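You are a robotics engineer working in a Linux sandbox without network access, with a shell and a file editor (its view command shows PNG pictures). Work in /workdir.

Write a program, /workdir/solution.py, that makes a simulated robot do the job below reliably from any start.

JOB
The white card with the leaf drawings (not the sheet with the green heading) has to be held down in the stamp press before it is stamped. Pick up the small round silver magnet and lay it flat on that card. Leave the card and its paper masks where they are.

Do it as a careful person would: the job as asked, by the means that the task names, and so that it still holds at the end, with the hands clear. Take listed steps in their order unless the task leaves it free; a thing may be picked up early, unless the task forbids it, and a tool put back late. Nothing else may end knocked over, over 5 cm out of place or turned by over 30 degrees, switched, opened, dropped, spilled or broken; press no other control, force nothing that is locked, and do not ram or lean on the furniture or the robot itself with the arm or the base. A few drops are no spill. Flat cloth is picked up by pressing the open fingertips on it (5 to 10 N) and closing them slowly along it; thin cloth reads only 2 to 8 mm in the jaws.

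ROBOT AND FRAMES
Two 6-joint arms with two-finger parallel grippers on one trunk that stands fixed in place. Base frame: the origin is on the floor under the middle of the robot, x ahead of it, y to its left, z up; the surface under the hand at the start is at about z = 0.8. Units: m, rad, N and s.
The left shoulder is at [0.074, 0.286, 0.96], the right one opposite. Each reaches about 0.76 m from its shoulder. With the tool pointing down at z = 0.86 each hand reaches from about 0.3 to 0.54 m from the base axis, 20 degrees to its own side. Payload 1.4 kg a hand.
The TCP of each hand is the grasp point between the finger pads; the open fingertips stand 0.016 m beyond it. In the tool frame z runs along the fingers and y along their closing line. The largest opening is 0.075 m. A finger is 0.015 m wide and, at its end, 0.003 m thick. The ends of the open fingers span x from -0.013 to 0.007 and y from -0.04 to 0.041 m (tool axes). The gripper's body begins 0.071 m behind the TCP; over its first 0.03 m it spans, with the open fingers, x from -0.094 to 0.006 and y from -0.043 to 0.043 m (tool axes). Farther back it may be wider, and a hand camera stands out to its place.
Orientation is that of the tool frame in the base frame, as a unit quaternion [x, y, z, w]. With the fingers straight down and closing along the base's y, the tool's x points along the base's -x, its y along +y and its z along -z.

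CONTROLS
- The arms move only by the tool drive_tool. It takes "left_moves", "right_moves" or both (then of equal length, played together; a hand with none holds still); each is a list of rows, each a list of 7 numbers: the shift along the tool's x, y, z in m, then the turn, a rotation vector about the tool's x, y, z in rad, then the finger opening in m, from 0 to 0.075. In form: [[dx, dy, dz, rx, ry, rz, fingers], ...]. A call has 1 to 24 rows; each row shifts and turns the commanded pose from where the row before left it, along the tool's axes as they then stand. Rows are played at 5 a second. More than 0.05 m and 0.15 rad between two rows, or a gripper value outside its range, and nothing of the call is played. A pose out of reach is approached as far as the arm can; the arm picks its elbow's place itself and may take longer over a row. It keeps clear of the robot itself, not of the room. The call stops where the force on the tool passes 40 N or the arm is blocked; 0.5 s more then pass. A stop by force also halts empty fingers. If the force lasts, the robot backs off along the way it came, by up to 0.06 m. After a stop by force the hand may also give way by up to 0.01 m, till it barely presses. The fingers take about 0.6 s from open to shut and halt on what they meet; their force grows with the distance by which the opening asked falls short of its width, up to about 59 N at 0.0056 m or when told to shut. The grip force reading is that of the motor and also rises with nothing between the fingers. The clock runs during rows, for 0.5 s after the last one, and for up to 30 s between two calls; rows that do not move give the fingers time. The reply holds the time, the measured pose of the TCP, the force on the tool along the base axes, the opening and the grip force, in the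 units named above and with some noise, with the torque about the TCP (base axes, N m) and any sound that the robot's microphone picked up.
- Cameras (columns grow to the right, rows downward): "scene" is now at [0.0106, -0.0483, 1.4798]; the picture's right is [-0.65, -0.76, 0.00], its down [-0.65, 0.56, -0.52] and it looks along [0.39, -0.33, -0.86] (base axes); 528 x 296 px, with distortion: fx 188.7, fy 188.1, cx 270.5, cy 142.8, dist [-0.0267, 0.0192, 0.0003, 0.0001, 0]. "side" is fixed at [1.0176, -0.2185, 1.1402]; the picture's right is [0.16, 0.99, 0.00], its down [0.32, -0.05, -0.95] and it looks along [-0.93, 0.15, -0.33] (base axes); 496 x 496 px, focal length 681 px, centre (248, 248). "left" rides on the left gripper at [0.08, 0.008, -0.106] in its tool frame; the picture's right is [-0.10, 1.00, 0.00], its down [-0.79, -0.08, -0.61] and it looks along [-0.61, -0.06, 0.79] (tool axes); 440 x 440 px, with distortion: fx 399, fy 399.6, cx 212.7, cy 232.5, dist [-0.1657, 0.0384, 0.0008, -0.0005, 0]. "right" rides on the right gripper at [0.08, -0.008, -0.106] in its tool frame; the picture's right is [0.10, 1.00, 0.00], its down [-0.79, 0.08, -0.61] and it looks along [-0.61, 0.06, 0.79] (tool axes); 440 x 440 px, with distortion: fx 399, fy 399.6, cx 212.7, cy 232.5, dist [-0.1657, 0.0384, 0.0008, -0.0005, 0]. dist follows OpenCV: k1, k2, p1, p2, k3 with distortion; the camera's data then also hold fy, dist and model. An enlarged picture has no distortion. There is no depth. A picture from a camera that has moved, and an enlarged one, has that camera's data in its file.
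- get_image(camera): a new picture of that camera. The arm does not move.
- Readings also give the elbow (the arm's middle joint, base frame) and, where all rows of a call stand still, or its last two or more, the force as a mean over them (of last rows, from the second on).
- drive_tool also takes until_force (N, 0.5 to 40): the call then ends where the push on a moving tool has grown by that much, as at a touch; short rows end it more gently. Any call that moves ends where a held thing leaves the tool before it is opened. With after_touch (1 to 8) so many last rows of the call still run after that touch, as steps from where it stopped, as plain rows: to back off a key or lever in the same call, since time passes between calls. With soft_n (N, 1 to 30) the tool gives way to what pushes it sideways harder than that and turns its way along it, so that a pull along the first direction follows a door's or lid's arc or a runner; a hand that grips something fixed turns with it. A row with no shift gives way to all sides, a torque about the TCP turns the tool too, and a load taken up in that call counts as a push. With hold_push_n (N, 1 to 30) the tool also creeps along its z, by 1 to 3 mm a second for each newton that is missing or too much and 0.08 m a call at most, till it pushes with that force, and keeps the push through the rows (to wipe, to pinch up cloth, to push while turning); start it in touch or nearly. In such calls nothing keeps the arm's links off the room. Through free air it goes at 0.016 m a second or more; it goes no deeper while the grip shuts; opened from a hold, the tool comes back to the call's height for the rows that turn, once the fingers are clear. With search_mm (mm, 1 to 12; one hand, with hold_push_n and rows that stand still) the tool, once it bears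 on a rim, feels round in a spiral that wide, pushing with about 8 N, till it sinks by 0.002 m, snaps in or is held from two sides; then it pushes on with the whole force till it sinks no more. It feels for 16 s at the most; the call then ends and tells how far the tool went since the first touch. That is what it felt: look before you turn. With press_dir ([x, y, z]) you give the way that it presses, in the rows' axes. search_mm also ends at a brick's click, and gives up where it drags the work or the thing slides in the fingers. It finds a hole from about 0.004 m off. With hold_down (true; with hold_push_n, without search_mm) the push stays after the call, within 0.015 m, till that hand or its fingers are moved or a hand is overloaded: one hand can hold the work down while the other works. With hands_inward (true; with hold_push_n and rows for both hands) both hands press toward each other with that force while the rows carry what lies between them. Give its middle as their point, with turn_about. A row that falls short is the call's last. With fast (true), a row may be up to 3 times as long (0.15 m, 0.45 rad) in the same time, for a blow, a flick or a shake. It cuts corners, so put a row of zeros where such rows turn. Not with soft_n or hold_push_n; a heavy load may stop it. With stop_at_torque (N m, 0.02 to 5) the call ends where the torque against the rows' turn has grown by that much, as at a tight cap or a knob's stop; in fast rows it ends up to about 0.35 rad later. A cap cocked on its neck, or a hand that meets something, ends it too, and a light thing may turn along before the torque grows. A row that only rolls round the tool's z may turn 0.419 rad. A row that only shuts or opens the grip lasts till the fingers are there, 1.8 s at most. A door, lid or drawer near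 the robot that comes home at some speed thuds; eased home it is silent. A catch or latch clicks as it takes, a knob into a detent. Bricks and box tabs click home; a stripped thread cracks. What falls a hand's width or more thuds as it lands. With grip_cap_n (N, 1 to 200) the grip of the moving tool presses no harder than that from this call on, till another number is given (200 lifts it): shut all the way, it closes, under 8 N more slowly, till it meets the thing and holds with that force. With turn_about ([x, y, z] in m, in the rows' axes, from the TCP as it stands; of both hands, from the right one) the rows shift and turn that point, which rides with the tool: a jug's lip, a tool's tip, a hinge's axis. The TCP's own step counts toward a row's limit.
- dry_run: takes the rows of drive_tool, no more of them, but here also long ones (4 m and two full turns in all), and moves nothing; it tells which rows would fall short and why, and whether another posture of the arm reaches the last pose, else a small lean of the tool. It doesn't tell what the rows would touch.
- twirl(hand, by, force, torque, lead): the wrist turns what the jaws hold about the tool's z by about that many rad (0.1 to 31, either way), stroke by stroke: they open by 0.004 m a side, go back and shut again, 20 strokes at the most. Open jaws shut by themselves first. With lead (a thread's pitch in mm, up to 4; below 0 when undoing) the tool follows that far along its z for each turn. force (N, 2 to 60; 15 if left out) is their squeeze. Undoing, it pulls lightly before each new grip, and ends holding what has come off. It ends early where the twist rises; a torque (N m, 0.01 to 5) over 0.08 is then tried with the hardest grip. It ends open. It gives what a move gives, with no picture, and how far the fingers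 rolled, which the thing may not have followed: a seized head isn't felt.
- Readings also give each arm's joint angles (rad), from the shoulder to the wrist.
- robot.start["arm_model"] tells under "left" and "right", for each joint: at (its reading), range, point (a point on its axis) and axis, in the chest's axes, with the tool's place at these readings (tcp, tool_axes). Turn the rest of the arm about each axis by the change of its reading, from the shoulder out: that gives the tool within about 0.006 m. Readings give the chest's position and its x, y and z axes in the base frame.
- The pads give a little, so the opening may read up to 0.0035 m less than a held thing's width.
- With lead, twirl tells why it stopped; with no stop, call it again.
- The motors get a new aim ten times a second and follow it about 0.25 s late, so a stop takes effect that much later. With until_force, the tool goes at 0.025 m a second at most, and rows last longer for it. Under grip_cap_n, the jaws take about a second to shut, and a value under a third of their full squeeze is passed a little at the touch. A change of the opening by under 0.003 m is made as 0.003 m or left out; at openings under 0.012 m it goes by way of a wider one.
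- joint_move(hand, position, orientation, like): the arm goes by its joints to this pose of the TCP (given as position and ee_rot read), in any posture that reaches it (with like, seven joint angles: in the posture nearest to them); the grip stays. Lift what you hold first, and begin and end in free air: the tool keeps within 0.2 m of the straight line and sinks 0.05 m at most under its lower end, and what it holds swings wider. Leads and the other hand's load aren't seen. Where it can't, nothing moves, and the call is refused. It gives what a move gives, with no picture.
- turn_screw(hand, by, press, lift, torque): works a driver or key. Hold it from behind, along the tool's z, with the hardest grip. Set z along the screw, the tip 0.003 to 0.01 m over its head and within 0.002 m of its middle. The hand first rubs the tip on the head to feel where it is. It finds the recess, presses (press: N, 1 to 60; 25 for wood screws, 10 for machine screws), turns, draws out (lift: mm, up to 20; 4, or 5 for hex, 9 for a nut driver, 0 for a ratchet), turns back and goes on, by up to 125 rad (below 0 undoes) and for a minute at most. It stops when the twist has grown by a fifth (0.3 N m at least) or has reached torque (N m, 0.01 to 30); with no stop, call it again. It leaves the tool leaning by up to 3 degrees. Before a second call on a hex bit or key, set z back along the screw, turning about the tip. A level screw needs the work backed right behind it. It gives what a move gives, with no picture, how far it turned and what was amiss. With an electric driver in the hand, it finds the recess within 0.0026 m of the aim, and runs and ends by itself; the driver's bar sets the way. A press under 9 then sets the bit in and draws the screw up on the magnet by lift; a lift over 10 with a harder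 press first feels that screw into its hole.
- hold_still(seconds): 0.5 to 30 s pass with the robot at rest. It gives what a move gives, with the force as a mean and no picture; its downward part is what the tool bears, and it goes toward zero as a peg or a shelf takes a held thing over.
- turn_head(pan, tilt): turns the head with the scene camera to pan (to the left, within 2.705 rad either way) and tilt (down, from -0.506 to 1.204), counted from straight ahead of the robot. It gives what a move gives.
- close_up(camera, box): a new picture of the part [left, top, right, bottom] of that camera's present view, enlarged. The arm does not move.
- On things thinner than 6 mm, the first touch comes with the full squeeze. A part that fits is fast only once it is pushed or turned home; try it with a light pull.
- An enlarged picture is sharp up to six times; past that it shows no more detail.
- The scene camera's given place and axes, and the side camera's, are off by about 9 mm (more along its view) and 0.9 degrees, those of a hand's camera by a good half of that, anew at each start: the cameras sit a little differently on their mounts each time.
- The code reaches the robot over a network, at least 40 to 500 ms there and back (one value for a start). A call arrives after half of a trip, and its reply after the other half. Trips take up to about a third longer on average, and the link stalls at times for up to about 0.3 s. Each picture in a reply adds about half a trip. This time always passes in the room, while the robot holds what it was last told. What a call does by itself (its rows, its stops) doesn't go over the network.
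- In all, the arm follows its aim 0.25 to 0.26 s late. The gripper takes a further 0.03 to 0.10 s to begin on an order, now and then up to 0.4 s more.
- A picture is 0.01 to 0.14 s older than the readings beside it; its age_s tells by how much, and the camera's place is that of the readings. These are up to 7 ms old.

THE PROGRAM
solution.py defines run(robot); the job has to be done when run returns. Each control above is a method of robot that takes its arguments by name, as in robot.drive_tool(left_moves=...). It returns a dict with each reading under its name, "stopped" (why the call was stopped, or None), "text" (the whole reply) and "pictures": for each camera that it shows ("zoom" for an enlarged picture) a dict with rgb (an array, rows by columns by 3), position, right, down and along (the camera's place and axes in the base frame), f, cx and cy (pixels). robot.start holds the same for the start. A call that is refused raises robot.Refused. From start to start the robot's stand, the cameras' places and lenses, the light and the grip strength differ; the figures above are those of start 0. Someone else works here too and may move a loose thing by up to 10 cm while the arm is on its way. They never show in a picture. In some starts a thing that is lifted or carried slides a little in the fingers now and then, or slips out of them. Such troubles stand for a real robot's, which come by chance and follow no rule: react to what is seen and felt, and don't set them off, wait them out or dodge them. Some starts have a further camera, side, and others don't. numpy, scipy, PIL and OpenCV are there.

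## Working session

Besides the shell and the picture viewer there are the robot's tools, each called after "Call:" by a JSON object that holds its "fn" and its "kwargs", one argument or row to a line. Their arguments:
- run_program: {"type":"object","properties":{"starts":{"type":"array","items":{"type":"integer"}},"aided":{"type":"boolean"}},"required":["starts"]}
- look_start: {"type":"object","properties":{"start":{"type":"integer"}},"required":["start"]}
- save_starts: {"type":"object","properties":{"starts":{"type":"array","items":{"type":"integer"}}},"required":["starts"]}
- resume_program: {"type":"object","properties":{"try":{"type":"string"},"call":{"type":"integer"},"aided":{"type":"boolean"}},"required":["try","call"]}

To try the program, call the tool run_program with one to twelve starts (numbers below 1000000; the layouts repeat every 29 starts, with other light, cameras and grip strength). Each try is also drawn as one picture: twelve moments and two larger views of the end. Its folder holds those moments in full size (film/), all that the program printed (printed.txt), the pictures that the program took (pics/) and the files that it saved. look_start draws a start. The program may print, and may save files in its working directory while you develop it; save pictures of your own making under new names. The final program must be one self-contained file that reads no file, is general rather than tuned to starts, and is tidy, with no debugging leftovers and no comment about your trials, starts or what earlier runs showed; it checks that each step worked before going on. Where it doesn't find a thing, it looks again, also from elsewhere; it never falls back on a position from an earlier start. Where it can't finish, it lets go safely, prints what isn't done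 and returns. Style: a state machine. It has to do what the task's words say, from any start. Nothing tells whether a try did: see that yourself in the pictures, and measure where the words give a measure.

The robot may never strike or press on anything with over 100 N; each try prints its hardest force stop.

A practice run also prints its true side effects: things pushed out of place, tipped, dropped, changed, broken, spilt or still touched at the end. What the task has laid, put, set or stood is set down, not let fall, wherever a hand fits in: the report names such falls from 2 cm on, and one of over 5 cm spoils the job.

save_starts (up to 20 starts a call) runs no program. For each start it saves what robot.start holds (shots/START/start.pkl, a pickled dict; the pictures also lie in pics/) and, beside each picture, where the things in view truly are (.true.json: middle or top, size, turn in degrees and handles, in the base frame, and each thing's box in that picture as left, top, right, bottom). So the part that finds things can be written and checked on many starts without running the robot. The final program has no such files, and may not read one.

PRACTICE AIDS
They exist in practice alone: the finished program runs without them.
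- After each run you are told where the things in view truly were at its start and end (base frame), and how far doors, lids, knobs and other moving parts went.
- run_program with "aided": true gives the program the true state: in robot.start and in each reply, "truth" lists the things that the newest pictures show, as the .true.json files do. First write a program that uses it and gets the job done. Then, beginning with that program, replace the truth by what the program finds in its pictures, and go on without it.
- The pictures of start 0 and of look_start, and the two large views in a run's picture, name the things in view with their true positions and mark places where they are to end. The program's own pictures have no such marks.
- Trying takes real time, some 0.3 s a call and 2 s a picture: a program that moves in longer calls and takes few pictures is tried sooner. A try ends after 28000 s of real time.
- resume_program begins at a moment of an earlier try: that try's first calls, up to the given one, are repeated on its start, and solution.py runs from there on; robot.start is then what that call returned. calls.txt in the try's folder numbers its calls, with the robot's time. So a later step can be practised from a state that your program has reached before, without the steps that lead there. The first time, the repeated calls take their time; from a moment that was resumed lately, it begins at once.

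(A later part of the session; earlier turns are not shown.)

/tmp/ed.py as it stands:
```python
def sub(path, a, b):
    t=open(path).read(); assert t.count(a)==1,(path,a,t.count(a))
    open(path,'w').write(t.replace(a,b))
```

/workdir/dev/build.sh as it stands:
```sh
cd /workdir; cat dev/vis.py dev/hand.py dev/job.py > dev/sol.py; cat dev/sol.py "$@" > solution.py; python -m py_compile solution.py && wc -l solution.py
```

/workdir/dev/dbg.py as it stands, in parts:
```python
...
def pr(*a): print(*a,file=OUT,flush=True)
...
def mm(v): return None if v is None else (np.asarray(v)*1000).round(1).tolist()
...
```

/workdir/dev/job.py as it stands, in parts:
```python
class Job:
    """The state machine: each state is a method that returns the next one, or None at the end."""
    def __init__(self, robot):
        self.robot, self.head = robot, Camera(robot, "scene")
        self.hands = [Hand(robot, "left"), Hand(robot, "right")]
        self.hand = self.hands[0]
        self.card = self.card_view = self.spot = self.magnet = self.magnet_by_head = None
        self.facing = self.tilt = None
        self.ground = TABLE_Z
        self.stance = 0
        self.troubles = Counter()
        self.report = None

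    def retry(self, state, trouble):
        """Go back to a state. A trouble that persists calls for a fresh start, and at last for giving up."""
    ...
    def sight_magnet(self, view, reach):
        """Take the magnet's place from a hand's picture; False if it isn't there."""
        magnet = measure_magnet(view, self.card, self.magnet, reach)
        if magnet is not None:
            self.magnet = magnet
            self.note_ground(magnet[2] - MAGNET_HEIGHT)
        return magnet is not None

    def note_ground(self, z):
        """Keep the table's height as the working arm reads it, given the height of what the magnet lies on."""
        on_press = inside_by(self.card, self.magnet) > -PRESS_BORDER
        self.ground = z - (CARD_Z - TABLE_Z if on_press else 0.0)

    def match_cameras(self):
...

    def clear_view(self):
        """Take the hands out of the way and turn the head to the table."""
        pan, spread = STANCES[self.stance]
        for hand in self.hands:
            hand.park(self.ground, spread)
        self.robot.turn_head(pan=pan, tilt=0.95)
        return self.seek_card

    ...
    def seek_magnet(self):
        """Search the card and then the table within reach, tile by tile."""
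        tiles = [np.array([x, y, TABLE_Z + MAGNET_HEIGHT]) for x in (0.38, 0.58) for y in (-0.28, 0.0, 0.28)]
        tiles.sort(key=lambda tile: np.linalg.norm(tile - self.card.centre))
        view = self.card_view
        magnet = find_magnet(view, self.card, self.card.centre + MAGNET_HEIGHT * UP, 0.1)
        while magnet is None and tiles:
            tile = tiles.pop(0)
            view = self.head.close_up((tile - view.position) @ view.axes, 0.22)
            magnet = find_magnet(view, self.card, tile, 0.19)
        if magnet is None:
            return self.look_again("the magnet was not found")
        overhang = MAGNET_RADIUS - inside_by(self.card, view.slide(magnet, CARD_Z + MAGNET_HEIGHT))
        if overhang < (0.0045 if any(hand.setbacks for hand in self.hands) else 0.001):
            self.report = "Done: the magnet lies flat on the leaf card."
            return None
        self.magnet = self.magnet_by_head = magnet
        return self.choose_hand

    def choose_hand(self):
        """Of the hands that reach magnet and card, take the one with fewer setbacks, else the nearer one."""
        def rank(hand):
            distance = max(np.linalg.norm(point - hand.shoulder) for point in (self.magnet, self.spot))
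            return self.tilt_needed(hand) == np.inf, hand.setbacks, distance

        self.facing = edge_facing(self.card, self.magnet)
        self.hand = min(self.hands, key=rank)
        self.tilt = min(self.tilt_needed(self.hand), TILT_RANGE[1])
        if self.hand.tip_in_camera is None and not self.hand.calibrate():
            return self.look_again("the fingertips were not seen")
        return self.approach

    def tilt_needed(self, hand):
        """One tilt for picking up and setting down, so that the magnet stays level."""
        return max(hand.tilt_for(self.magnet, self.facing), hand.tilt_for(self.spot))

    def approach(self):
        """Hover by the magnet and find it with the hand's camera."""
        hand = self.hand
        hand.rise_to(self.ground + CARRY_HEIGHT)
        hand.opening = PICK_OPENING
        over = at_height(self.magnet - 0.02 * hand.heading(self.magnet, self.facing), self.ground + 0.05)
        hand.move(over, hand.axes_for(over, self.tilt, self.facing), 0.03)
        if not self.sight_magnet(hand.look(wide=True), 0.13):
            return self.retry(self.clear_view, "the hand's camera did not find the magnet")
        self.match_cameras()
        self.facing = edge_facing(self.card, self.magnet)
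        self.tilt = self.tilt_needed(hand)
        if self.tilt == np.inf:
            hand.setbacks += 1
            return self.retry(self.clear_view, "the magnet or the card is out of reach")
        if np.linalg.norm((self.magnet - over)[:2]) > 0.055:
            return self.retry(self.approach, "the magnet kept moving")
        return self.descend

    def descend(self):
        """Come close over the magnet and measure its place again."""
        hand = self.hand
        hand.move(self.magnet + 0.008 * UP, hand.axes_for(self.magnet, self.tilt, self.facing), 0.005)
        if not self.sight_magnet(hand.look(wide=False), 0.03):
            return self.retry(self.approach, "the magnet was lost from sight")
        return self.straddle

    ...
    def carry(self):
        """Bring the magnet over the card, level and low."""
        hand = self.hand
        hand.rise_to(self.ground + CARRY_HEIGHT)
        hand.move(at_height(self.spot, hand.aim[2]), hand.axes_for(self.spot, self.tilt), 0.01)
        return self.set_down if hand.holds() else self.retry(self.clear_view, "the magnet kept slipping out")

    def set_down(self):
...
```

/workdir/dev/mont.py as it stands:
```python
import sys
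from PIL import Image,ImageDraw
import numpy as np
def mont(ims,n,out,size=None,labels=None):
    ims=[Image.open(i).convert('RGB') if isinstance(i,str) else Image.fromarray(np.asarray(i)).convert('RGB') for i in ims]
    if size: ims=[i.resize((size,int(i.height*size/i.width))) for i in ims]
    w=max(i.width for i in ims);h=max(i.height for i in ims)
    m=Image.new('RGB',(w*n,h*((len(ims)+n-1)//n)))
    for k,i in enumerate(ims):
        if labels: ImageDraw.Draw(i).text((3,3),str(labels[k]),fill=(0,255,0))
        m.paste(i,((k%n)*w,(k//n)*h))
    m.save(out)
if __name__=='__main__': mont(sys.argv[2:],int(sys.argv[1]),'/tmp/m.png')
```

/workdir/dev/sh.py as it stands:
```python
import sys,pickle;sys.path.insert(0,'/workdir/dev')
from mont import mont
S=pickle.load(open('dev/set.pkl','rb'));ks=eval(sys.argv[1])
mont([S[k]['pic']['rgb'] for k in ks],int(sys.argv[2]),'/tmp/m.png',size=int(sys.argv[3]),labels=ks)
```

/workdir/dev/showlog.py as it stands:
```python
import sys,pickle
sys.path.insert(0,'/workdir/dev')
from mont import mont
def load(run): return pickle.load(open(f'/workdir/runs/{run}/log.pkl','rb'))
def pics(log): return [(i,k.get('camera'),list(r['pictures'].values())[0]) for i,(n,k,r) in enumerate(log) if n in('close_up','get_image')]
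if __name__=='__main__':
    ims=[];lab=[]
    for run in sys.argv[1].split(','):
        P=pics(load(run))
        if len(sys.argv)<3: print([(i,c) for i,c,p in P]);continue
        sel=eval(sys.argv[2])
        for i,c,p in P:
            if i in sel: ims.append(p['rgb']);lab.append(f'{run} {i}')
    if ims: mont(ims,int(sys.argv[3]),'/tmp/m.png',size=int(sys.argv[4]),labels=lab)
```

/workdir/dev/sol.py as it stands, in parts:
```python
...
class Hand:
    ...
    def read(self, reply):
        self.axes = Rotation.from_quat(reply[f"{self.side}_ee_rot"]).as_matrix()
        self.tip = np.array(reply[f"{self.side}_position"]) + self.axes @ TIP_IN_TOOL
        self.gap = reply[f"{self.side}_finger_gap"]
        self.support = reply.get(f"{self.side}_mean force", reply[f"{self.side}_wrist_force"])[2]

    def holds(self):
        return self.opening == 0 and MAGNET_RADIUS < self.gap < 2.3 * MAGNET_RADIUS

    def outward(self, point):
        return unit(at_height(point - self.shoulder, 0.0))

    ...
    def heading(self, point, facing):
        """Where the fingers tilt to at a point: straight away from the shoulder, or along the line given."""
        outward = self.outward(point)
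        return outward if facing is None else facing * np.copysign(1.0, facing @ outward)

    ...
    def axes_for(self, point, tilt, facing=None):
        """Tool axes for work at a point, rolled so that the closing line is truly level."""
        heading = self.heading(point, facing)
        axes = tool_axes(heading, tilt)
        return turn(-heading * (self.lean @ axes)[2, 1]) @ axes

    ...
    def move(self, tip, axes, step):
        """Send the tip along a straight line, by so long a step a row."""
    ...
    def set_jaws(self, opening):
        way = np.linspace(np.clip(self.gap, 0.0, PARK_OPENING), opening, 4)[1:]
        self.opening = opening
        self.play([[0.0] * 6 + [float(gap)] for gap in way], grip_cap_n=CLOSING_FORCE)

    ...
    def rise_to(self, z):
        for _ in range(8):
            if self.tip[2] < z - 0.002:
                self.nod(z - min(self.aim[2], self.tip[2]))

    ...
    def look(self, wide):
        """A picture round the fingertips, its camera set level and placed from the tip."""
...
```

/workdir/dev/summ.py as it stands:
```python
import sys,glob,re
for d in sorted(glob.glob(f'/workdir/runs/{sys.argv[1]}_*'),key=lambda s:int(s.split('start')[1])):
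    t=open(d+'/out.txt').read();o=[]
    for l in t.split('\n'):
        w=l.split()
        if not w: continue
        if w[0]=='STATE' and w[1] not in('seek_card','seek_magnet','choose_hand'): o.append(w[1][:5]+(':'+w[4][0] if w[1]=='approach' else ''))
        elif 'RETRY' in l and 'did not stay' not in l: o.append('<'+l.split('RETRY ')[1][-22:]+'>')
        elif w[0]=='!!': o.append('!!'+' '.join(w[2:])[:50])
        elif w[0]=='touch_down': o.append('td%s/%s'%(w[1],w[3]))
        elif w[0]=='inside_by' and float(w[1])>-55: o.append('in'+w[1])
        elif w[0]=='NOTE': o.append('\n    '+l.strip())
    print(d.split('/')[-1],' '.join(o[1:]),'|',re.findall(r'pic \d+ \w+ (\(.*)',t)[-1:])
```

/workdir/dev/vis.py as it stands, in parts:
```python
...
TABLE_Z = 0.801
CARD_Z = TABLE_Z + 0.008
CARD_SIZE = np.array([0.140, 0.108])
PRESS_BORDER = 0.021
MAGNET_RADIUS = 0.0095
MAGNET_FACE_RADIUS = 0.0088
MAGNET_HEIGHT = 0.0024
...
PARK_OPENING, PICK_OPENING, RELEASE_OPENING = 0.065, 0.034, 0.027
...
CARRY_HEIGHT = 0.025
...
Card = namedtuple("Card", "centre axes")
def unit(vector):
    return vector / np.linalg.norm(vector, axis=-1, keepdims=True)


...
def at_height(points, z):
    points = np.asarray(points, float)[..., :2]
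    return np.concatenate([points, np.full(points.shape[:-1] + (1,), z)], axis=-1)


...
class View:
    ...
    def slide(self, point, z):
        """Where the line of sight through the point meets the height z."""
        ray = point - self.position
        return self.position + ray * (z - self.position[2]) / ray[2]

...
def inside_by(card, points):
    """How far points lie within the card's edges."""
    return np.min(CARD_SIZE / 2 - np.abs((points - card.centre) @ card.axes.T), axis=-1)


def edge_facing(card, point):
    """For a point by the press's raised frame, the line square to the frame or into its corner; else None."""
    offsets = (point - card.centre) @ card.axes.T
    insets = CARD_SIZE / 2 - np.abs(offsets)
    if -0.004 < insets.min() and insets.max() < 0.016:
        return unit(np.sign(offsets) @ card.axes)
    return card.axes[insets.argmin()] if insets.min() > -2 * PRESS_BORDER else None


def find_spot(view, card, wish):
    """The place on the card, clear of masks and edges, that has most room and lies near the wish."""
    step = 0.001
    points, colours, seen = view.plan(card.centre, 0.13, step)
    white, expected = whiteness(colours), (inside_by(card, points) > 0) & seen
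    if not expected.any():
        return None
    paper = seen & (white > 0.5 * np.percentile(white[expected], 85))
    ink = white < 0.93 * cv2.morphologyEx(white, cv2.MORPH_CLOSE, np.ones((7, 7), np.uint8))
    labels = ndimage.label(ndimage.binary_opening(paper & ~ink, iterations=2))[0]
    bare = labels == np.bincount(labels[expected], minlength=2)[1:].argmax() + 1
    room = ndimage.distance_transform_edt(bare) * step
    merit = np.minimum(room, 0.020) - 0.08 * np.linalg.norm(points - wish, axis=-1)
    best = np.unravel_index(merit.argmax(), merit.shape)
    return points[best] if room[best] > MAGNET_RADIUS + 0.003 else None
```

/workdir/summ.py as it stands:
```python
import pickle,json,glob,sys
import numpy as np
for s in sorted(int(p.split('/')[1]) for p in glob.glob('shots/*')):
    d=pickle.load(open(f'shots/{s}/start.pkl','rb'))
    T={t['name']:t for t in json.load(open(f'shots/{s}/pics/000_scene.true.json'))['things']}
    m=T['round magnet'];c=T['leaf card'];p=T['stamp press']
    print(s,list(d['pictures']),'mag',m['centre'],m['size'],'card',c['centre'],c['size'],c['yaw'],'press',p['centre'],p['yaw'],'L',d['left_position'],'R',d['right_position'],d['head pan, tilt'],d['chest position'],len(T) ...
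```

View /tmp/m.png

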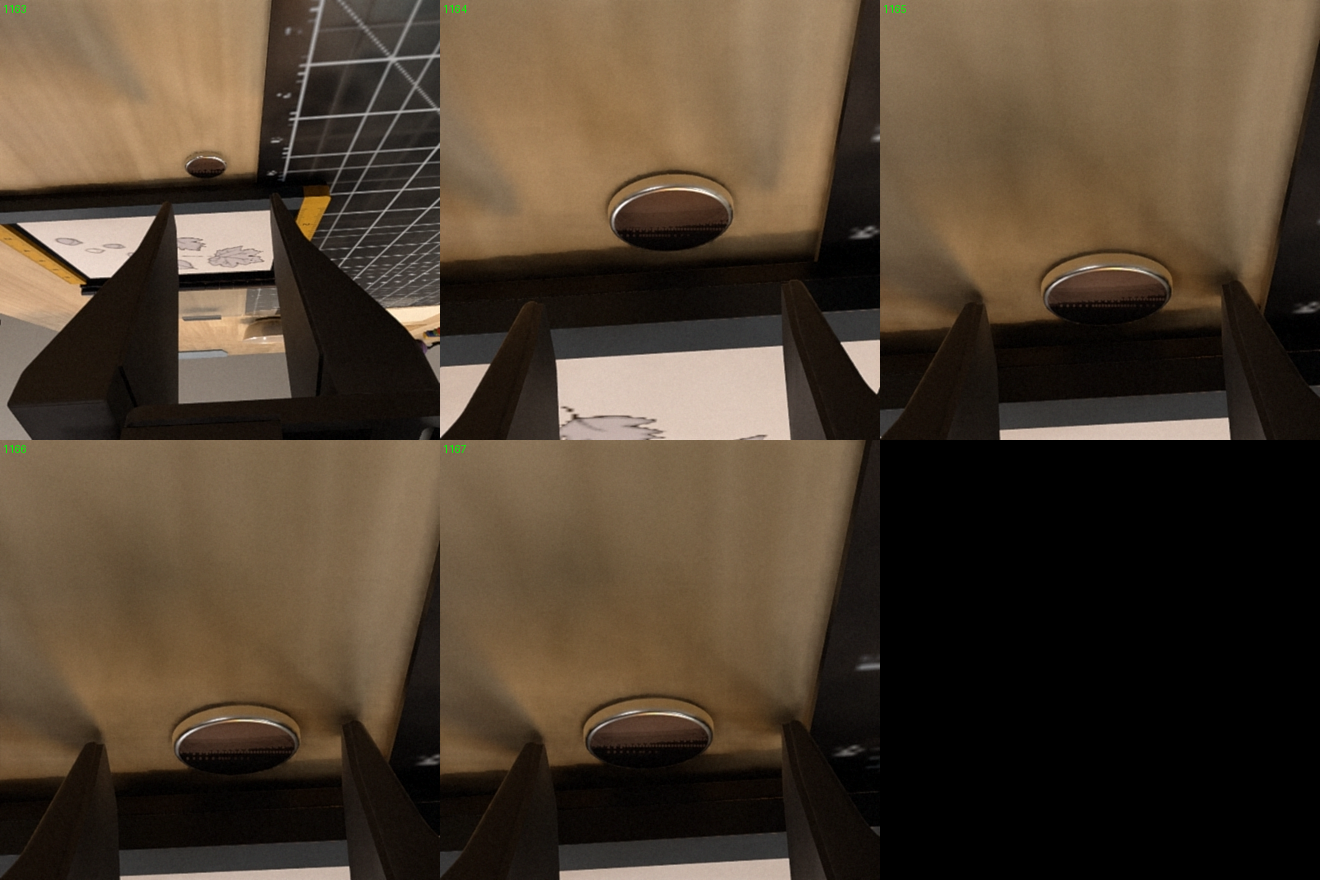

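```bash
cd /workdir && python - <<'E'
import pickle
S=pickle.load(open('dev/set.pkl','rb'))
for r in('016_start29','016_start30'):
    print(r,' '.join('%d:%s%s'%(k,o['cam'][0],o['state'][:3]) for k,o in enumerate(S) if o['run']==r))
E
n=$(grep -n 'touch_down 10.3' runs/016_start29/out.txt | head -1 | cut -d: -f1); sed -n "$((n-32)),$((n+2))p" runs/016_start29/out.txt | grep -v inside_by | cut -c1-130
```

```text
016_start29 1131:ssee 1132:ssee 1133:ssee 1134:ssee 1135:ssee 1136:ssee 1137:rapp 1138:rdes 1139:rstr 1140:ssee 1141:ssee 1142:rapp 1143:rdes 1144:rstr 1145:ssee 1146:ssee 1147:rapp 1148:rdes 1149:rstr 1150:ssee 1151:ssee 1152:rapp 1153:rdes 1154:rstr 1155:rapp 1156:rdes 1157:rstr 1158:rapp 1159:rdes 1160:rstr 1161:ssee 1162:ssee 1163:lapp 1164:ldes 1165:lstr 1166:lstr 1167:lstr 1168:ssee 1169:ssee 1170:rapp 1171:rdes 1172:rstr 1173:rapp 1174:rdes 1175:rstr 1176:rapp 1177:rdes 1178:rstr 1179:ssee 1180:ssee 1181:lapp 1182:ldes 1183:lstr 1184:lstr 1185:lstr 1186:ssee 1187:ssee 1188:rapp 1189:rdes 1190:rstr 1191:rapp 1192:rdes 1193:rapp 1194:rdes 1195:rstr 1196:rapp 1197:rdes 1198:rstr
016_start30 1199:ssee 1200:ssee 1201:ssee 1202:ssee 1203:lapp 1204:ldes 1205:lstr 1206:ssee 1207:ssee 1208:ssee 1209:ssee 1210:lapp 1211:ldes 1212:lstr 1213:lstr 1214:ssee 1215:ssee 1216:rapp 1217:rdes 1218:rstr 1219:rapp 1220:rdes 1221:rstr 1222:rapp 1223:rdes 1224:rstr 1225:ssee 1226:ssee 1227:rapp 1228:rdes 1229:rstr 1230:rapp 1231:rdes 1232:rstr 1233:rapp 1234:rdes 1235:rstr 1236:ssee 1237:ssee 1238:ssee 1239:ssee 1240:lapp 1241:ldes 1242:lstr 1243:lstr 1244:lstr 1245:ssee 1246:ssee 1247:lapp 1248:ldes 1249:lstr 1250:lapp 1251:ldes 1252:lstr 1253:lapp 1254:ldes 1255:lstr 1256:lstr 1257:lstr 1258:ssee 1259:ssee 1260:lapp 1261:ldes 1262:lstr 1263:ssee 1264:ssee 1265:lapp 1266:ssee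 1267:ssee 1268:lapp 1269:ssee 1270:ssee 1271:lapp 1272:ssee 1273:ssee 1274:lapp 1275:ldes 1276:lapp 1277:ssee 1278:ssee 1279:lapp 1280:ldes 1281:lstr 1282:lapp 1283:ssee 1284:ssee 1285:lapp 1286:ldes 1287:lstr 1288:lapp 1289:ldes 1290:lstr 1291:ssee 1292:ssee 1293:lapp 1294:ssee 1295:ssee 1296:lapp 1297:ssee 1298:ssee 1299:lapp 1300:ldes 1301:lstr 1302:lapp 1303:ldes 1304:lstr 1305:lapp 1306:ldes 1307:lstr
    likeness 0.72 r 7.58 lean [-9.  2.] at [464.4, -90.4, 812.7]
    likeness 0.72 r 7.51 lean [-9.  1.] at [464.4, -92.0, 814.0]
    likeness 0.60 r 7.44 lean [-9. -6.] at [463.3, -90.4, 812.8]
    likeness 0.70 r 7.69 lean [-9.  1.] at [464.2, -88.5, 811.1]
    likeness 0.64 r 7.85 lean [-5.  2.] at [464.2, -87.8, 809.9]
    measure_magnet [463.7, -68.7, 795.0]
STATE match_cameras call 98 right tip [464.0, -102.9, 849.8] aimz 846.6 gap 35.3 tilt 25
    edge_facing [0. 1. 0.]
STATE descend call 98 right tip [464.0, -102.9, 849.8] aimz 846.6 gap 35.3 tilt 25
   pic 99 right ([0.462, -0.078, 0.801], 0)
    look tip [466.9, -69.6, 810.5]
    likeness 0.68 r 8.33 lean [-11.  -2.] at [463.9, -67.2, 795.0]
    likeness 0.55 r 9.09 lean [0. 1.] at [464.3, -69.9, 794.6]
    likeness 0.61 r 7.86 lean [-10.   6.] at [465.4, -66.1, 794.3]
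    likeness 0.62 r 7.90 lean [-10.   6.] at [465.3, -66.1, 794.3]
    likeness 0.71 r 8.39 lean [-11.  -0.] at [464.1, -66.6, 794.5]
    likeness 0.59 r 7.94 lean [-9. -6.] at [462.9, -66.4, 794.4]
    likeness 0.59 r 7.87 lean [-9. -6.] at [462.9, -66.8, 794.7]
    likeness 0.55 r 9.03 lean [0. 1.] at [464.5, -70.1, 794.9]
    measure_magnet [463.7, -60.4, 790.2]
STATE straddle call 100 right tip [466.9, -69.6, 810.5] aimz 803.0 gap 35.3 tilt 25
    swing side 8.2 -> [462.7, -62.3, 808.6] lag 5.7 f 1.1
    swing out 7.6 -> [468.3, -58.6, 808.5] lag 4.6 f 0.8
    swing out 2.1 -> [469.4, -57.6, 807.9] lag 3.7 f 1.1
    swing z -3.0 -> [470.4, -57.3, 807.5] lag 6.4 f 1.8
    swing z -3.0 -> [469.4, -58.2, 804.6] lag 6.4 f 1.7
    swing z -3.0 -> [468.5, -58.7, 801.9] lag 6.7 f 1.5
    swing z -3.0 -> [467.0, -59.4, 798.4] lag 6.3 f 1.2
    swing z -3.0 -> [467.1, -59.4, 798.1] lag 9.0 f 1.4
    swing z -3.0 -> [467.1, -59.4, 798.0] lag 11.9 f 4.3
    touch_down 10.3 gap 35.4
   pic 109 right ([0.462, -0.078, 0.801], 0)
    look tip [467.1, -59.4, 798.0]
```

```bash
cd /workdir && python dev/sh.py "[1152,1153,1154,1215,1218,1221,1235,1246,1247,1248,1255,1265]" 4 340
```

```text
(no output)
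```

View /tmp/m.png

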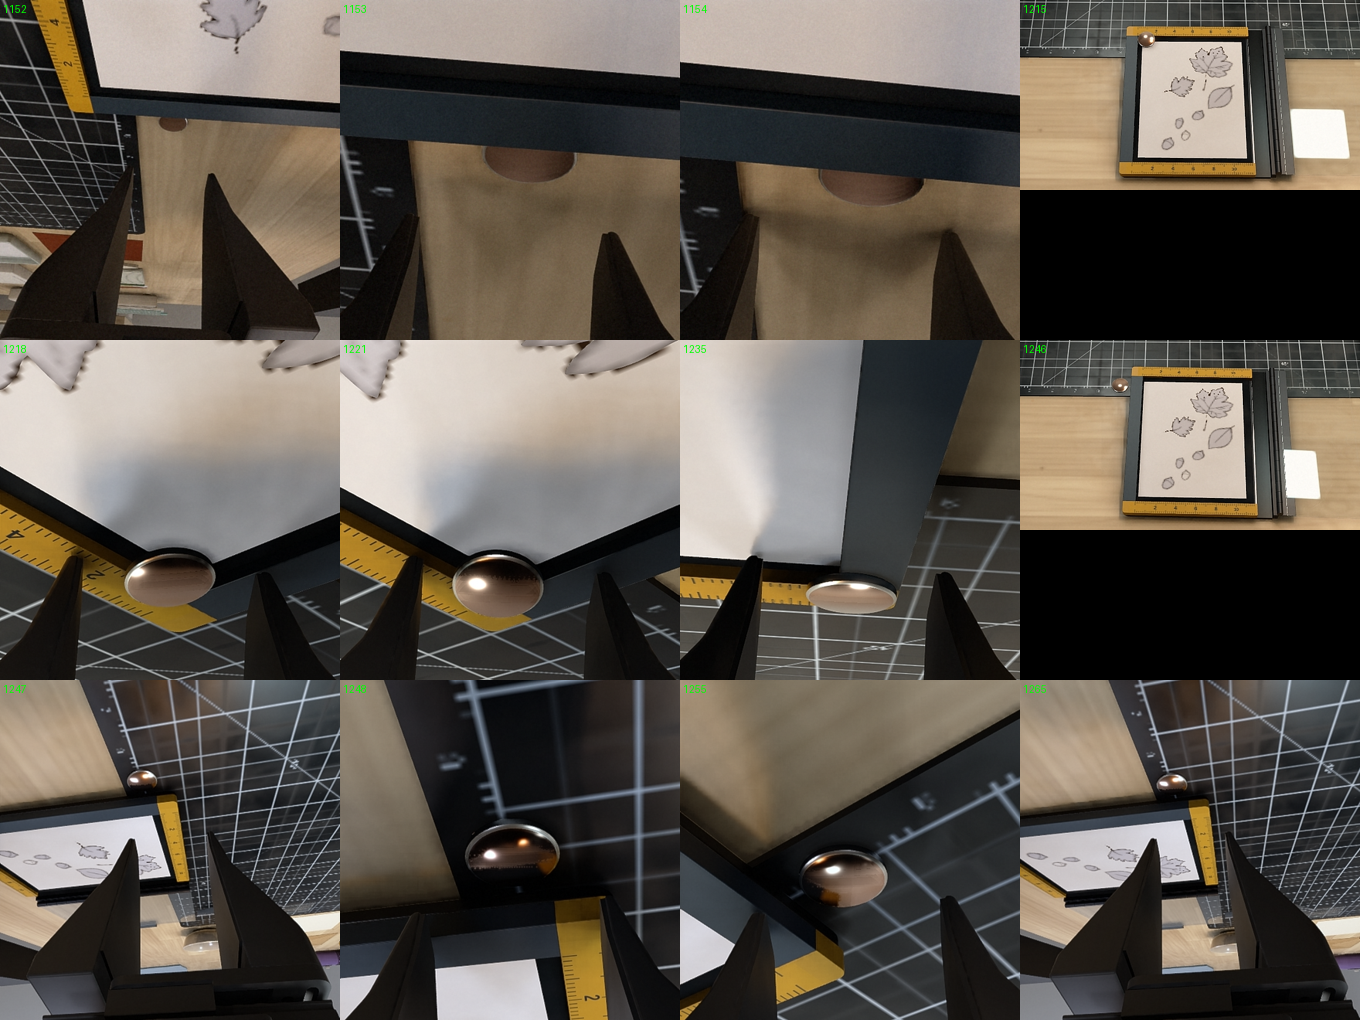

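```bash
cd /workdir && python - <<'E'
import sys;sys.path.insert(0,'/tmp')
from ed import sub
v='dev/vis.py';j='dev/job.py'
sub(v,'PRESS_BORDER = 0.021','PRESS_BORDER = 0.022  # a raised frame runs round the card and ends this far from it')
t=open(v).read()
a=t.index('def edge_facing');b=t.index('def find_spot')
t=t[:a]+'''def edge_facing(card, point):
    """The way to face the press's frame, or its corner, from a point close to it; None from farther off."""
    offsets = (point - card.centre) @ card.axes.T
    insets, outwards = CARD_SIZE / 2 - np.abs(offsets), card.axes * np.sign(offsets)[:, None]
    if insets.min() < -2 * PRESS_BORDER:
        return None
    if insets.min() > -0.004 and insets.max() < 0.016:
        return unit(outwards.sum(axis=0))
    return outwards[insets.argmin()] * (1 if insets.min() > -PRESS_BORDER / 2 else -1)


def route(card, start, spot):
    """Waypoints to a spot on the card that cross the press's frame squarely, clear of its corners."""
    if inside_by(card, start) > -PRESS_BORDER:
        return [spot]
    side = card.axes[1] * np.copysign(1.0, (spot - card.centre) @ card.axes[1])
    lane = card.centre + (CARD_SIZE[1] / 2 + PRESS_BORDER + 0.035) * side
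    return [point + side * ((lane - point) @ side) for point in (start, spot)] + [spot]


'''+t[b:]
open(v,'w').write(t)
t=open(j).read()
a=t.index('    def note_ground');b=t.index('    def clear_view')
t=t[:a]+'''    def note_ground(self, z):
        """Keep the table's height as the working arm reads it, given the height of what the magnet lies on."""
        self.ground = z - (CARD_Z - TABLE_Z if self.inset > -PRESS_BORDER else 0.0)

'''+t[b:]
open(j,'w').write(t)
sub(j,'''        overhang = MAGNET_RADIUS - inside_by(self.card, view.slide(magnet, CARD_Z + MAGNET_HEIGHT))
        if overhang < (0.0045 if any(hand.setbacks for hand in self.hands) else 0.001):
''','''        self.inset = inside_by(self.card, view.slide(magnet, CARD_Z + MAGNET_HEIGHT))
        if self.inset > (0.005 if any(hand.setbacks for hand in self.hands) else MAGNET_FACE_RADIUS):
''')
sub(j,'''        self.magnet = self.magnet_by_head = magnet
''','''        self.magnet, self.matched = magnet, False
''')
sub(j,'''        self.card = self.card_view = self.spot = self.magnet = self.magnet_by_head = None
        self.facing = self.tilt = None
''','''        self.card = self.card_view = self.spot = self.magnet = self.inset = self.facing = self.tilt = None
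        self.matched = False  # whether card and spot have been shifted to agree with the hand's camera
''')
sub(j,'''        """Of the hands that reach magnet and card, take the one with fewer setbacks, else the nearer one."""
        def rank(hand):
            distance = max(np.linalg.norm(point - hand.shoulder) for point in (self.magnet, self.spot))
            return self.tilt_needed(hand) == np.inf, hand.setbacks, distance
''','''        """Of the hands that reach, take the one with fewer setbacks, else the better placed one."""
        def rank(hand):
            turned_away = self.facing is not None and self.facing @ hand.outward(self.magnet) < 0
            distance = max(np.linalg.norm(point - hand.shoulder) for point in (self.magnet, self.spot))
            return self.tilt_needed(hand) == np.inf, hand.setbacks, turned_away, distance
''')
t=open(j).read()
a=t.index('    def approach');b=t.index('    def descend')
t=t[:a]+'''    def approach(self):
        """Hover by the magnet and find it with the hand's camera."""
        hand, expected = self.hand, self.magnet
        hand.rise_to(self.ground + CARRY_HEIGHT)
        hand.opening = PICK_OPENING
        over = at_height(self.magnet - 0.02 * hand.heading(self.magnet, self.facing), self.ground + 0.05)
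        hand.move(over, hand.axes_for(over, self.tilt, self.facing), 0.03)
        if not self.sight_magnet(hand.look(wide=True), 0.08):
            return self.retry(self.clear_view, "the hand's camera did not find the magnet")
        shift = at_height(self.magnet - expected, 0.0)
        if np.linalg.norm(shift) > 0.05:
            return self.retry(self.clear_view, "the magnet kept moving")
        if not self.matched:
            self.card, self.spot, self.matched = Card(self.card.centre + shift, self.card.axes), self.spot + shift, True
        self.tilt = self.tilt_needed(hand)
        if self.tilt == np.inf:
            hand.setbacks += 1
            return self.retry(self.clear_view, "the magnet or the card is out of reach")
        return self.descend

'''+t[b:]
open(j,'w').write(t)
sub(j,'''        hand.move(at_height(self.spot, hand.aim[2]), hand.axes_for(self.spot, self.tilt), 0.01)
        return self.set_down if hand.holds() else self.retry(self.clear_view, "the magnet kept slipping out")
''','''        for point in route(self.card, hand.tip, self.spot):
            hand.move(at_height(point, hand.aim[2]), hand.axes_for(point, self.tilt), 0.01)
            if not hand.holds():
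                return self.retry(self.clear_view, "the magnet kept slipping out")
        return self.set_down
''')
E
cat > dev/exp10.py <<'E'
CALL_LIMIT=1100
PLANS={0:[(-10,56),(-10,60),(-10,66),(-10,73),(-10,77),(-10,81),(-10,85),(55,112)],1:[(-10,58),(-10,63),(-10,70),(-10,75),(-10,79),(-10,83),(-10,90),(58,112)],2:[(-10,53),(-10,61),(-10,68),(-10,76),(-10,80),(-10,86),(-10,97),(52,112)]}
_carry=Job.carry;_left=None
def carry(job):
    global _left
    robot,hand=job.robot,job.hand
    def T(n):
        for e in robot.log[::-1]:
            t=[t for t in e[2]['truth'] if t['name']==n]
            if t: return np.array(t[0]['centre']),t[0]['tilt']
    if _left is None: _left=list(PLANS[{-.065:0,-.165:1,-.015:2}[round(T('leaf card')[0][1],3)]])
    if not _left: job.final=True;return _carry(job)
    off=_left.pop(0);want=T('leaf card')[0]+at_height(off,0)/1000
    for k in range(2):
        p=hand.aim+at_height(want-T('round magnet')[0],0)
        hand.move(p,hand.axes_for(p,job.tilt),.01)
    hand.set_jaws(.04);m,tl=T('round magnet')
    pr('NOTE dropped',off,mm(m-T('leaf card')[0]),tl,'card',mm(T('leaf card')[0])[:2])
    job.troubles.clear()
    for h in job.hands: h.setbacks=0
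    return job.clear_view
Job.carry=carry
_seek=Job.seek_magnet
def seek(job):
    global find_magnet
    keep=find_magnet;got=[]
    def fm(*a):
        got.append(keep(*a));return got[-1]
    find_magnet=fm
    try: r=_seek(job)
    finally: find_magnet=keep
    if r is None and not getattr(job,'final',0):
        pr('NOTE would be done');job.magnet,job.matched=got[-1],False;return job.choose_hand
    return r
Job.seek_magnet=seek
E
bash dev/build.sh dev/dbg.py dev/exp10.py
```

```text
826 solution.py
```

Call:
{"fn": "run_program", "kwargs": {
  "starts": [22,29,30],
  "aided": true
}}

```text
start 22: the program ran to its end; ended at 731 s after 449 calls; force stops 0; side effects: none; picture: runs/017_start22/film.png
truly, at the start (base frame, m): round magnet middle [0.55, 0.05, 0.803], turned -90.0 degrees; leaf card middle [0.43, -0.065, 0.809], turned -90.0 degrees; big acorn mask middle [0.376, -0.041, 0.808], turned -90.0 degrees; round acorn mask middle [0.409, -0.071, 0.808], turned -90.0 degrees; slim acorn mask middle [0.399, -0.052, 0.808], turned -90.0 degrees; beech leaf mask middle [0.429, -0.094, 0.809], turned -90.0 degrees; stamp press middle [0.43, -0.072, 0.808], turned -90.0 degrees; clear press lid middle [0.43, -0.232, 0.811], turned to 180.6 degrees (shut 0.0, open 180.0); birch leaf mask middle [0.443, -0.055, 0.809], turned -90.0 degrees; maple leaf mask middle [0.474, -0.086, 0.809], turned -90.0 degrees; bent tweezers middle [0.577, -0.267, 0.81], turned 7.0 degrees; tweezers leg middle [0.573, -0.261, 0.807], turned to -0.0 degrees (shut 0.0, open 4.0); scrap dish middle [0.525, -0.415, 0.815], turned -90.0 degrees; small acorn mask middle [0.662, -0.083, 0.802], turned -115.0 degrees; rust card base middle [0.565, 0.325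, 0.8], turned -93.0 degrees
truly, at the end (base frame, m): round magnet middle [0.417, -0.029, 0.81], turned -144.0 degrees; leaf card middle [0.43, -0.064, 0.809], turned -90.0 degrees; scrap dish middle [0.525, -0.415, 0.815], turned -90.0 degrees; clear press lid middle [0.43, -0.231, 0.811], turned to 180.6 degrees (shut 0.0, open 180.0); rust card base middle [0.565, 0.325, 0.8], turned -93.0 degrees; bone folder middle [0.576, 0.412, 0.803], turned -2.0 degrees; scoring board middle [0.58, 0.505, 0.805], turned -90.0 degrees; white card offcut middle [0.525, 0.625, 0.8], turned -111.0 degrees; bent tweezers middle [0.577, -0.268, 0.81], turned 7.0 degrees; tweezers leg middle [0.573, -0.261, 0.807], turned to -0.0 degrees (shut 0.0, open 4.0); woodgrain stamp middle [0.62, -0.318, 0.804], turned -87.0 degrees; beech leaf mask middle [0.429, -0.093, 0.809], turned -90.0 degrees; brown card offcut middle [0.55, 0.665, 0.8], turned -76.0 degrees; round acorn mask middle [0.408, -0.07, 0.808], turned -90.0 degrees; stamp press middle [0.429, -0.072, 0.808], turned -90.0 degrees; maple leaf mask middle [0.474, -0.085, 0.809], turned -90.0 degrees
truly, parts that move: clear press lid turns from 0 (shut) to 180 (open) degrees: 180.6 at the start, 180.6 to 180.6 on the way, 180.6 at the end; tweezers leg turns from 0 (shut) to 4 (open) degrees: -0 at the start, -0 to -0 on the way, -0 at the end
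Done: the magnet lies flat on the leaf card.

start 29: the program ran to its end; ended at 308 s after 177 calls; force stops 0; side effects: none; picture: runs/017_start29/film.png
truly, at the start (base frame, m): round magnet middle [0.55, -0.05, 0.803], turned -90.0 degrees; leaf card middle [0.43, -0.165, 0.809], turned -90.0 degrees; big acorn mask middle [0.376, -0.141, 0.808], turned -90.0 degrees; round acorn mask middle [0.409, -0.171, 0.808], turned -90.0 degrees; slim acorn mask middle [0.399, -0.152, 0.808], turned -90.0 degrees; beech leaf mask middle [0.429, -0.194, 0.809], turned -90.0 degrees; stamp press middle [0.43, -0.172, 0.808], turned -90.0 degrees; birch leaf mask middle [0.443, -0.155, 0.809], turned -90.0 degrees; clear press lid middle [0.43, -0.332, 0.811], turned to 180.6 degrees (shut 0.0, open 180.0); maple leaf mask middle [0.474, -0.186, 0.809], turned -90.0 degrees; rust card base middle [0.565, 0.225, 0.8], turned -93.0 degrees; scrap dish middle [0.525, -0.515, 0.815], turned -90.0 degrees; woodgrain stamp middle [0.62, -0.418, 0.804], turned -87.0 degrees; bone folder middle [0.576, 0.312, 0.803], turned -2.0 degrees; black craft mat middle [0.713, -0.163, 0.801], turned -90.0 degrees
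truly, at the end (base frame, m): round magnet middle [0.417, -0.084, 0.801], turned 81.0 degrees; leaf card middle [0.431, -0.165, 0.809], turned -90.0 degrees; clear press lid middle [0.43, -0.332, 0.811], turned to 180.6 degrees (shut 0.0, open 180.0); scrap dish middle [0.525, -0.515, 0.815], turned -90.0 degrees; white card offcut middle [0.525, 0.525, 0.8], turned -111.0 degrees; beech leaf mask middle [0.43, -0.194, 0.809], turned -90.0 degrees; round acorn mask middle [0.409, -0.171, 0.808], turned -90.0 degrees; bent tweezers middle [0.577, -0.367, 0.81], turned 7.0 degrees; slim acorn mask middle [0.399, -0.152, 0.808], turned -90.0 degrees; tweezers leg middle [0.573, -0.361, 0.807], turned to -0.0 degrees (shut 0.0, open 4.0); stamp press middle [0.431, -0.173, 0.808], turned -90.0 degrees; big acorn mask middle [0.376, -0.141, 0.808], turned -90.0 degrees; scoring board middle [0.58, 0.405, 0.805], turned -90.0 degrees; maple leaf mask middle [0.474, -0.186, 0.809], turned -90.0 degrees; brown card offcut middle [0.55, 0.565, 0.8], turned -76.0 degrees; birch leaf mask middle [0.443, -0.156, 0.809], turned -90.0 degrees
truly, parts that move: clear press lid turns from 0 (shut) to 180 (open) degrees: 180.6 at the start, 180.6 to 180.6 on the way, 180.6 at the end; embossing folder flap turns from 0 (shut) to 108 (open) degrees: -0 at the start, -0 to -0 on the way, -0 at the end; tweezers leg turns from 0 (shut) to 4 (open) degrees: -0 at the start, -0 to -0 on the way, -0 at the end
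Not done: the magnet was not seen to lie on the leaf card; the hand's camera did not find the magnet.

start 30: the program ran to its end; ended at 195 s after 165 calls; force stops 0; side effects: magnet doesn't lie flat; picture: runs/017_start30/film.png
truly, at the start (base frame, m): round magnet middle [0.55, 0.1, 0.803], turned -90.0 degrees; leaf card middle [0.43, -0.015, 0.809], turned -90.0 degrees; clear press lid middle [0.43, -0.182, 0.811], turned to 180.6 degrees (shut 0.0, open 180.0); round acorn mask middle [0.409, -0.021, 0.808], turned -90.0 degrees; beech leaf mask middle [0.429, -0.044, 0.809], turned -90.0 degrees; big acorn mask middle [0.376, 0.009, 0.808], turned -90.0 degrees; slim acorn mask middle [0.399, -0.002, 0.808], turned -90.0 degrees; stamp press middle [0.43, -0.022, 0.808], turned -90.0 degrees; birch leaf mask middle [0.443, -0.005, 0.809], turned -90.0 degrees; maple leaf mask middle [0.474, -0.036, 0.809], turned -90.0 degrees; bent tweezers middle [0.577, -0.217, 0.81], turned 7.0 degrees; tweezers leg middle [0.573, -0.211, 0.807], turned to -0.0 degrees (shut 0.0, open 4.0); scrap dish middle [0.525, -0.365, 0.815], turned -90.0 degrees; rust card base middle [0.565, 0.375, 0.8], turned -93.0 degrees; woodgrain stamp middle [0.62, -0.268, 0.804], turned -87.0 degrees
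truly, at the end (base frame, m): round magnet middle [0.412, 0.062, 0.809], turned -176.0 degrees; leaf card middle [0.43, -0.014, 0.809], turned -90.0 degrees; scrap dish middle [0.525, -0.365, 0.815], turned -90.0 degrees; rust card base middle [0.565, 0.375, 0.8], turned -93.0 degrees; clear press lid middle [0.43, -0.182, 0.811], turned to 180.6 degrees (shut 0.0, open 180.0); bone folder middle [0.576, 0.462, 0.803], turned -2.0 degrees; scoring board middle [0.58, 0.555, 0.805], turned -90.0 degrees; bent tweezers middle [0.577, -0.217, 0.81], turned 7.0 degrees; big acorn mask middle [0.376, 0.011, 0.808], turned -90.0 degrees; tweezers leg middle [0.573, -0.211, 0.807], turned to -0.0 degrees (shut 0.0, open 4.0); slim acorn mask middle [0.399, -0.001, 0.808], turned -90.0 degrees; woodgrain stamp middle [0.62, -0.268, 0.804], turned -87.0 degrees; white card offcut middle [0.525, 0.675, 0.8], turned -111.0 degrees; birch leaf mask middle [0.443, -0.004, 0.809], turned -90.0 degrees; round acorn mask middle [0.408, -0.02, 0.808], turned -90.0 degrees; stamp press middle [0.43, -0.022, 0.808], turned -90.0 degrees
truly, parts that move: clear press lid turns from 0 (shut) to 180 (open) degrees: 180.6 at the start, 180.6 to 180.6 on the way, 180.6 at the end; tweezers leg turns from 0 (shut) to 4 (open) degrees: -0 at the start, -0 to -0 on the way, -0 at the end
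Not done: the magnet was not seen to lie on the leaf card; the magnet was not found.
```

```bash
cd /workdir; python dev/summ.py 017 | sed 's/appro:/A:/g; s/desce strad //g; s/ card \[[^]]*\]//; s/\/3[0-9.]*//g' | cut -c1-700
```

```text
017_start22 A:l td-1.4 grasp 
    NOTE dropped (-10, 56) [-10.0, 45.0, 1.0] 179 clear in9.1 
    NOTE would be done A:r td-1.0 <ept missing the magnet> strad td-2.9 grasp 
    NOTE dropped (-10, 60) [-12.0, 55.0, 2.0] 170 clear in-0.0 A:r td-5.2 grasp 
    NOTE dropped (-10, 66) [-16.0, 94.0, -8.0] 0 clear in-41.3 A:l td-0.3 grasp 
    NOTE dropped (-10, 73) [-7.0, 114.0, -8.0] 180 clear A:l desce <et was lost from sight> A:l <the magnet kept moving> clear in-37.1 A:l td-2.3 grasp 
    NOTE dropped (-10, 77) [-11.0, 89.0, -8.0] 0 clear in-35.0 A:l td-2.0 grasp 
    NOTE dropped (-10, 81) [-8.0, 83.0, -8.0] 0 clear in-29.4 A:l td8.7 <get down to the magnet> A:l td8.6 <get down to the magnet> A:l td8.6 <get down to the magnet> clear in-28.7 A:r <id not find the magnet> clear in-28.7 A:r <id not find the magnet> clear in-29.4 A:r desce <et was lost from sight> A:r td17.1 <get down to the magnet> A:r td21.1 <get down to the magnet> A:r td18.7 <get down to the magnet> clear in-28.7 A:l td-2.1 grasp 
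    NOTE dropped (-10, 85) [-11.0, 85.0, -8.0] 0 clear in-30.8 A:l td0.2 <ept missing the magnet> strad td-0.1 grasp 
    NOTE dropped (55, 112) [57.0, 112.0, -6.0] 0 clear A:l td-1.4 grasp carry in-54.1 set_d td-0.9/17.3 relea clear in18.9 | ['([0.417, -0.029, 0.81], 1)']
017_start29 A:r td-1.8 grasp 
    NOTE dropped (-10, 58) [-12.0, 48.0, 1.0] 179 clear in5.6 A:r td-2.0 grasp 
    NOTE dropped (-10, 63) [-11.0, 65.0, 3.0] 179 clear in-11.9 A:l td-4.1 grasp <the grip did not hold> A:l td-2.6 grasp 
    NOTE dropped (-10, 70) [-14.0, 81.0, -8.0] 180 clear in-29.4 A:l <id not find the magnet> clear in-29.4 A:l <id not find the magnet> clear in-29.4 A:l <id not find the magnet> clear in-29.4 A:r <id not find the magnet> clear in-29.4 A:r <id not find the magnet> clear in-29.4 A:r <id not find the magnet> clear in-29.4 A:l <id not find the magnet> clear in-29.4 A:l <id not find the magnet> clear in-29.4 A:l <id not find the magnet> give_ | ['([0.417, -0.084, 0.801], 180)']
017_start30 A:l td-1.9 grasp 
    NOTE dropped (-10, 53) [-10.0, 52.0, 2.0] 9 clear in2.9 A:r td-2.7 grasp 
    NOTE dropped (-10, 61) [-18.0, 76.0, 0.0] 90 clear <e magnet was not found> clear <e magnet was not found> clear <e magnet was not found> clear <e magnet was not found> clear <e magnet was not found> clear <e magnet was not found> clear <e magnet was not found> clear <e magnet was not found> clear <e magnet was not found> give_ | ['([0.412, 0.062, 0.809], 90)']
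```

```bash
cd /workdir && python dev/mkset.py && cat > dev/ls.py <<'E'
import pickle,sys
S=pickle.load(open('dev/set.pkl','rb'))
for r in sys.argv[1:]:
    print(r,' '.join('%d:%s%s'%(k,o['cam'][0],o['state'][:3]) for k,o in enumerate(S) if o['run']==r and o['cam']!='scene'),'last',max(k for k,o in enumerate(S) if o['run']==r))
E
python dev/ls.py 017_start22 017_start29 017_start30
```

```text
1530 795
017_start22 1312:lapp 1313:ldes 1314:lstr 1317:rapp 1318:rdes 1319:rstr 1320:rstr 1323:rapp 1324:rdes 1325:rstr 1328:lapp 1329:ldes 1330:lstr 1334:lapp 1335:ldes 1336:lapp 1339:lapp 1340:ldes 1341:lstr 1344:lapp 1345:ldes 1346:lstr 1349:lapp 1350:ldes 1351:lstr 1352:lapp 1353:ldes 1354:lstr 1355:lapp 1356:ldes 1357:lstr 1360:rapp 1363:rapp 1366:rapp 1367:rdes 1368:rapp 1369:rdes 1370:rstr 1371:rapp 1372:rdes 1373:rstr 1374:rapp 1375:rdes 1376:rstr 1379:lapp 1380:ldes 1381:lstr 1384:lapp 1385:ldes 1386:lstr 1387:lstr 1391:lapp 1392:ldes 1393:lstr 1394:lset last 1396
017_start29 1403:rapp 1404:rdes 1405:rstr 1408:rapp 1409:rdes 1410:rstr 1413:lapp 1414:ldes 1415:lstr 1416:lapp 1417:ldes 1418:lstr 1421:lapp 1424:lapp 1427:lapp 1430:rapp 1433:rapp 1436:rapp 1439:lapp 1442:lapp 1445:lapp last 1445
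017_start30 1450:lapp 1451:ldes 1452:lstr 1455:rapp 1456:rdes 1457:rstr last 1529
```

```bash
cd /workdir && python dev/sh.py "[1349,1350,1351,1381,1421,1424,1430,1459]" 4 380
```

```text
(no output)
```

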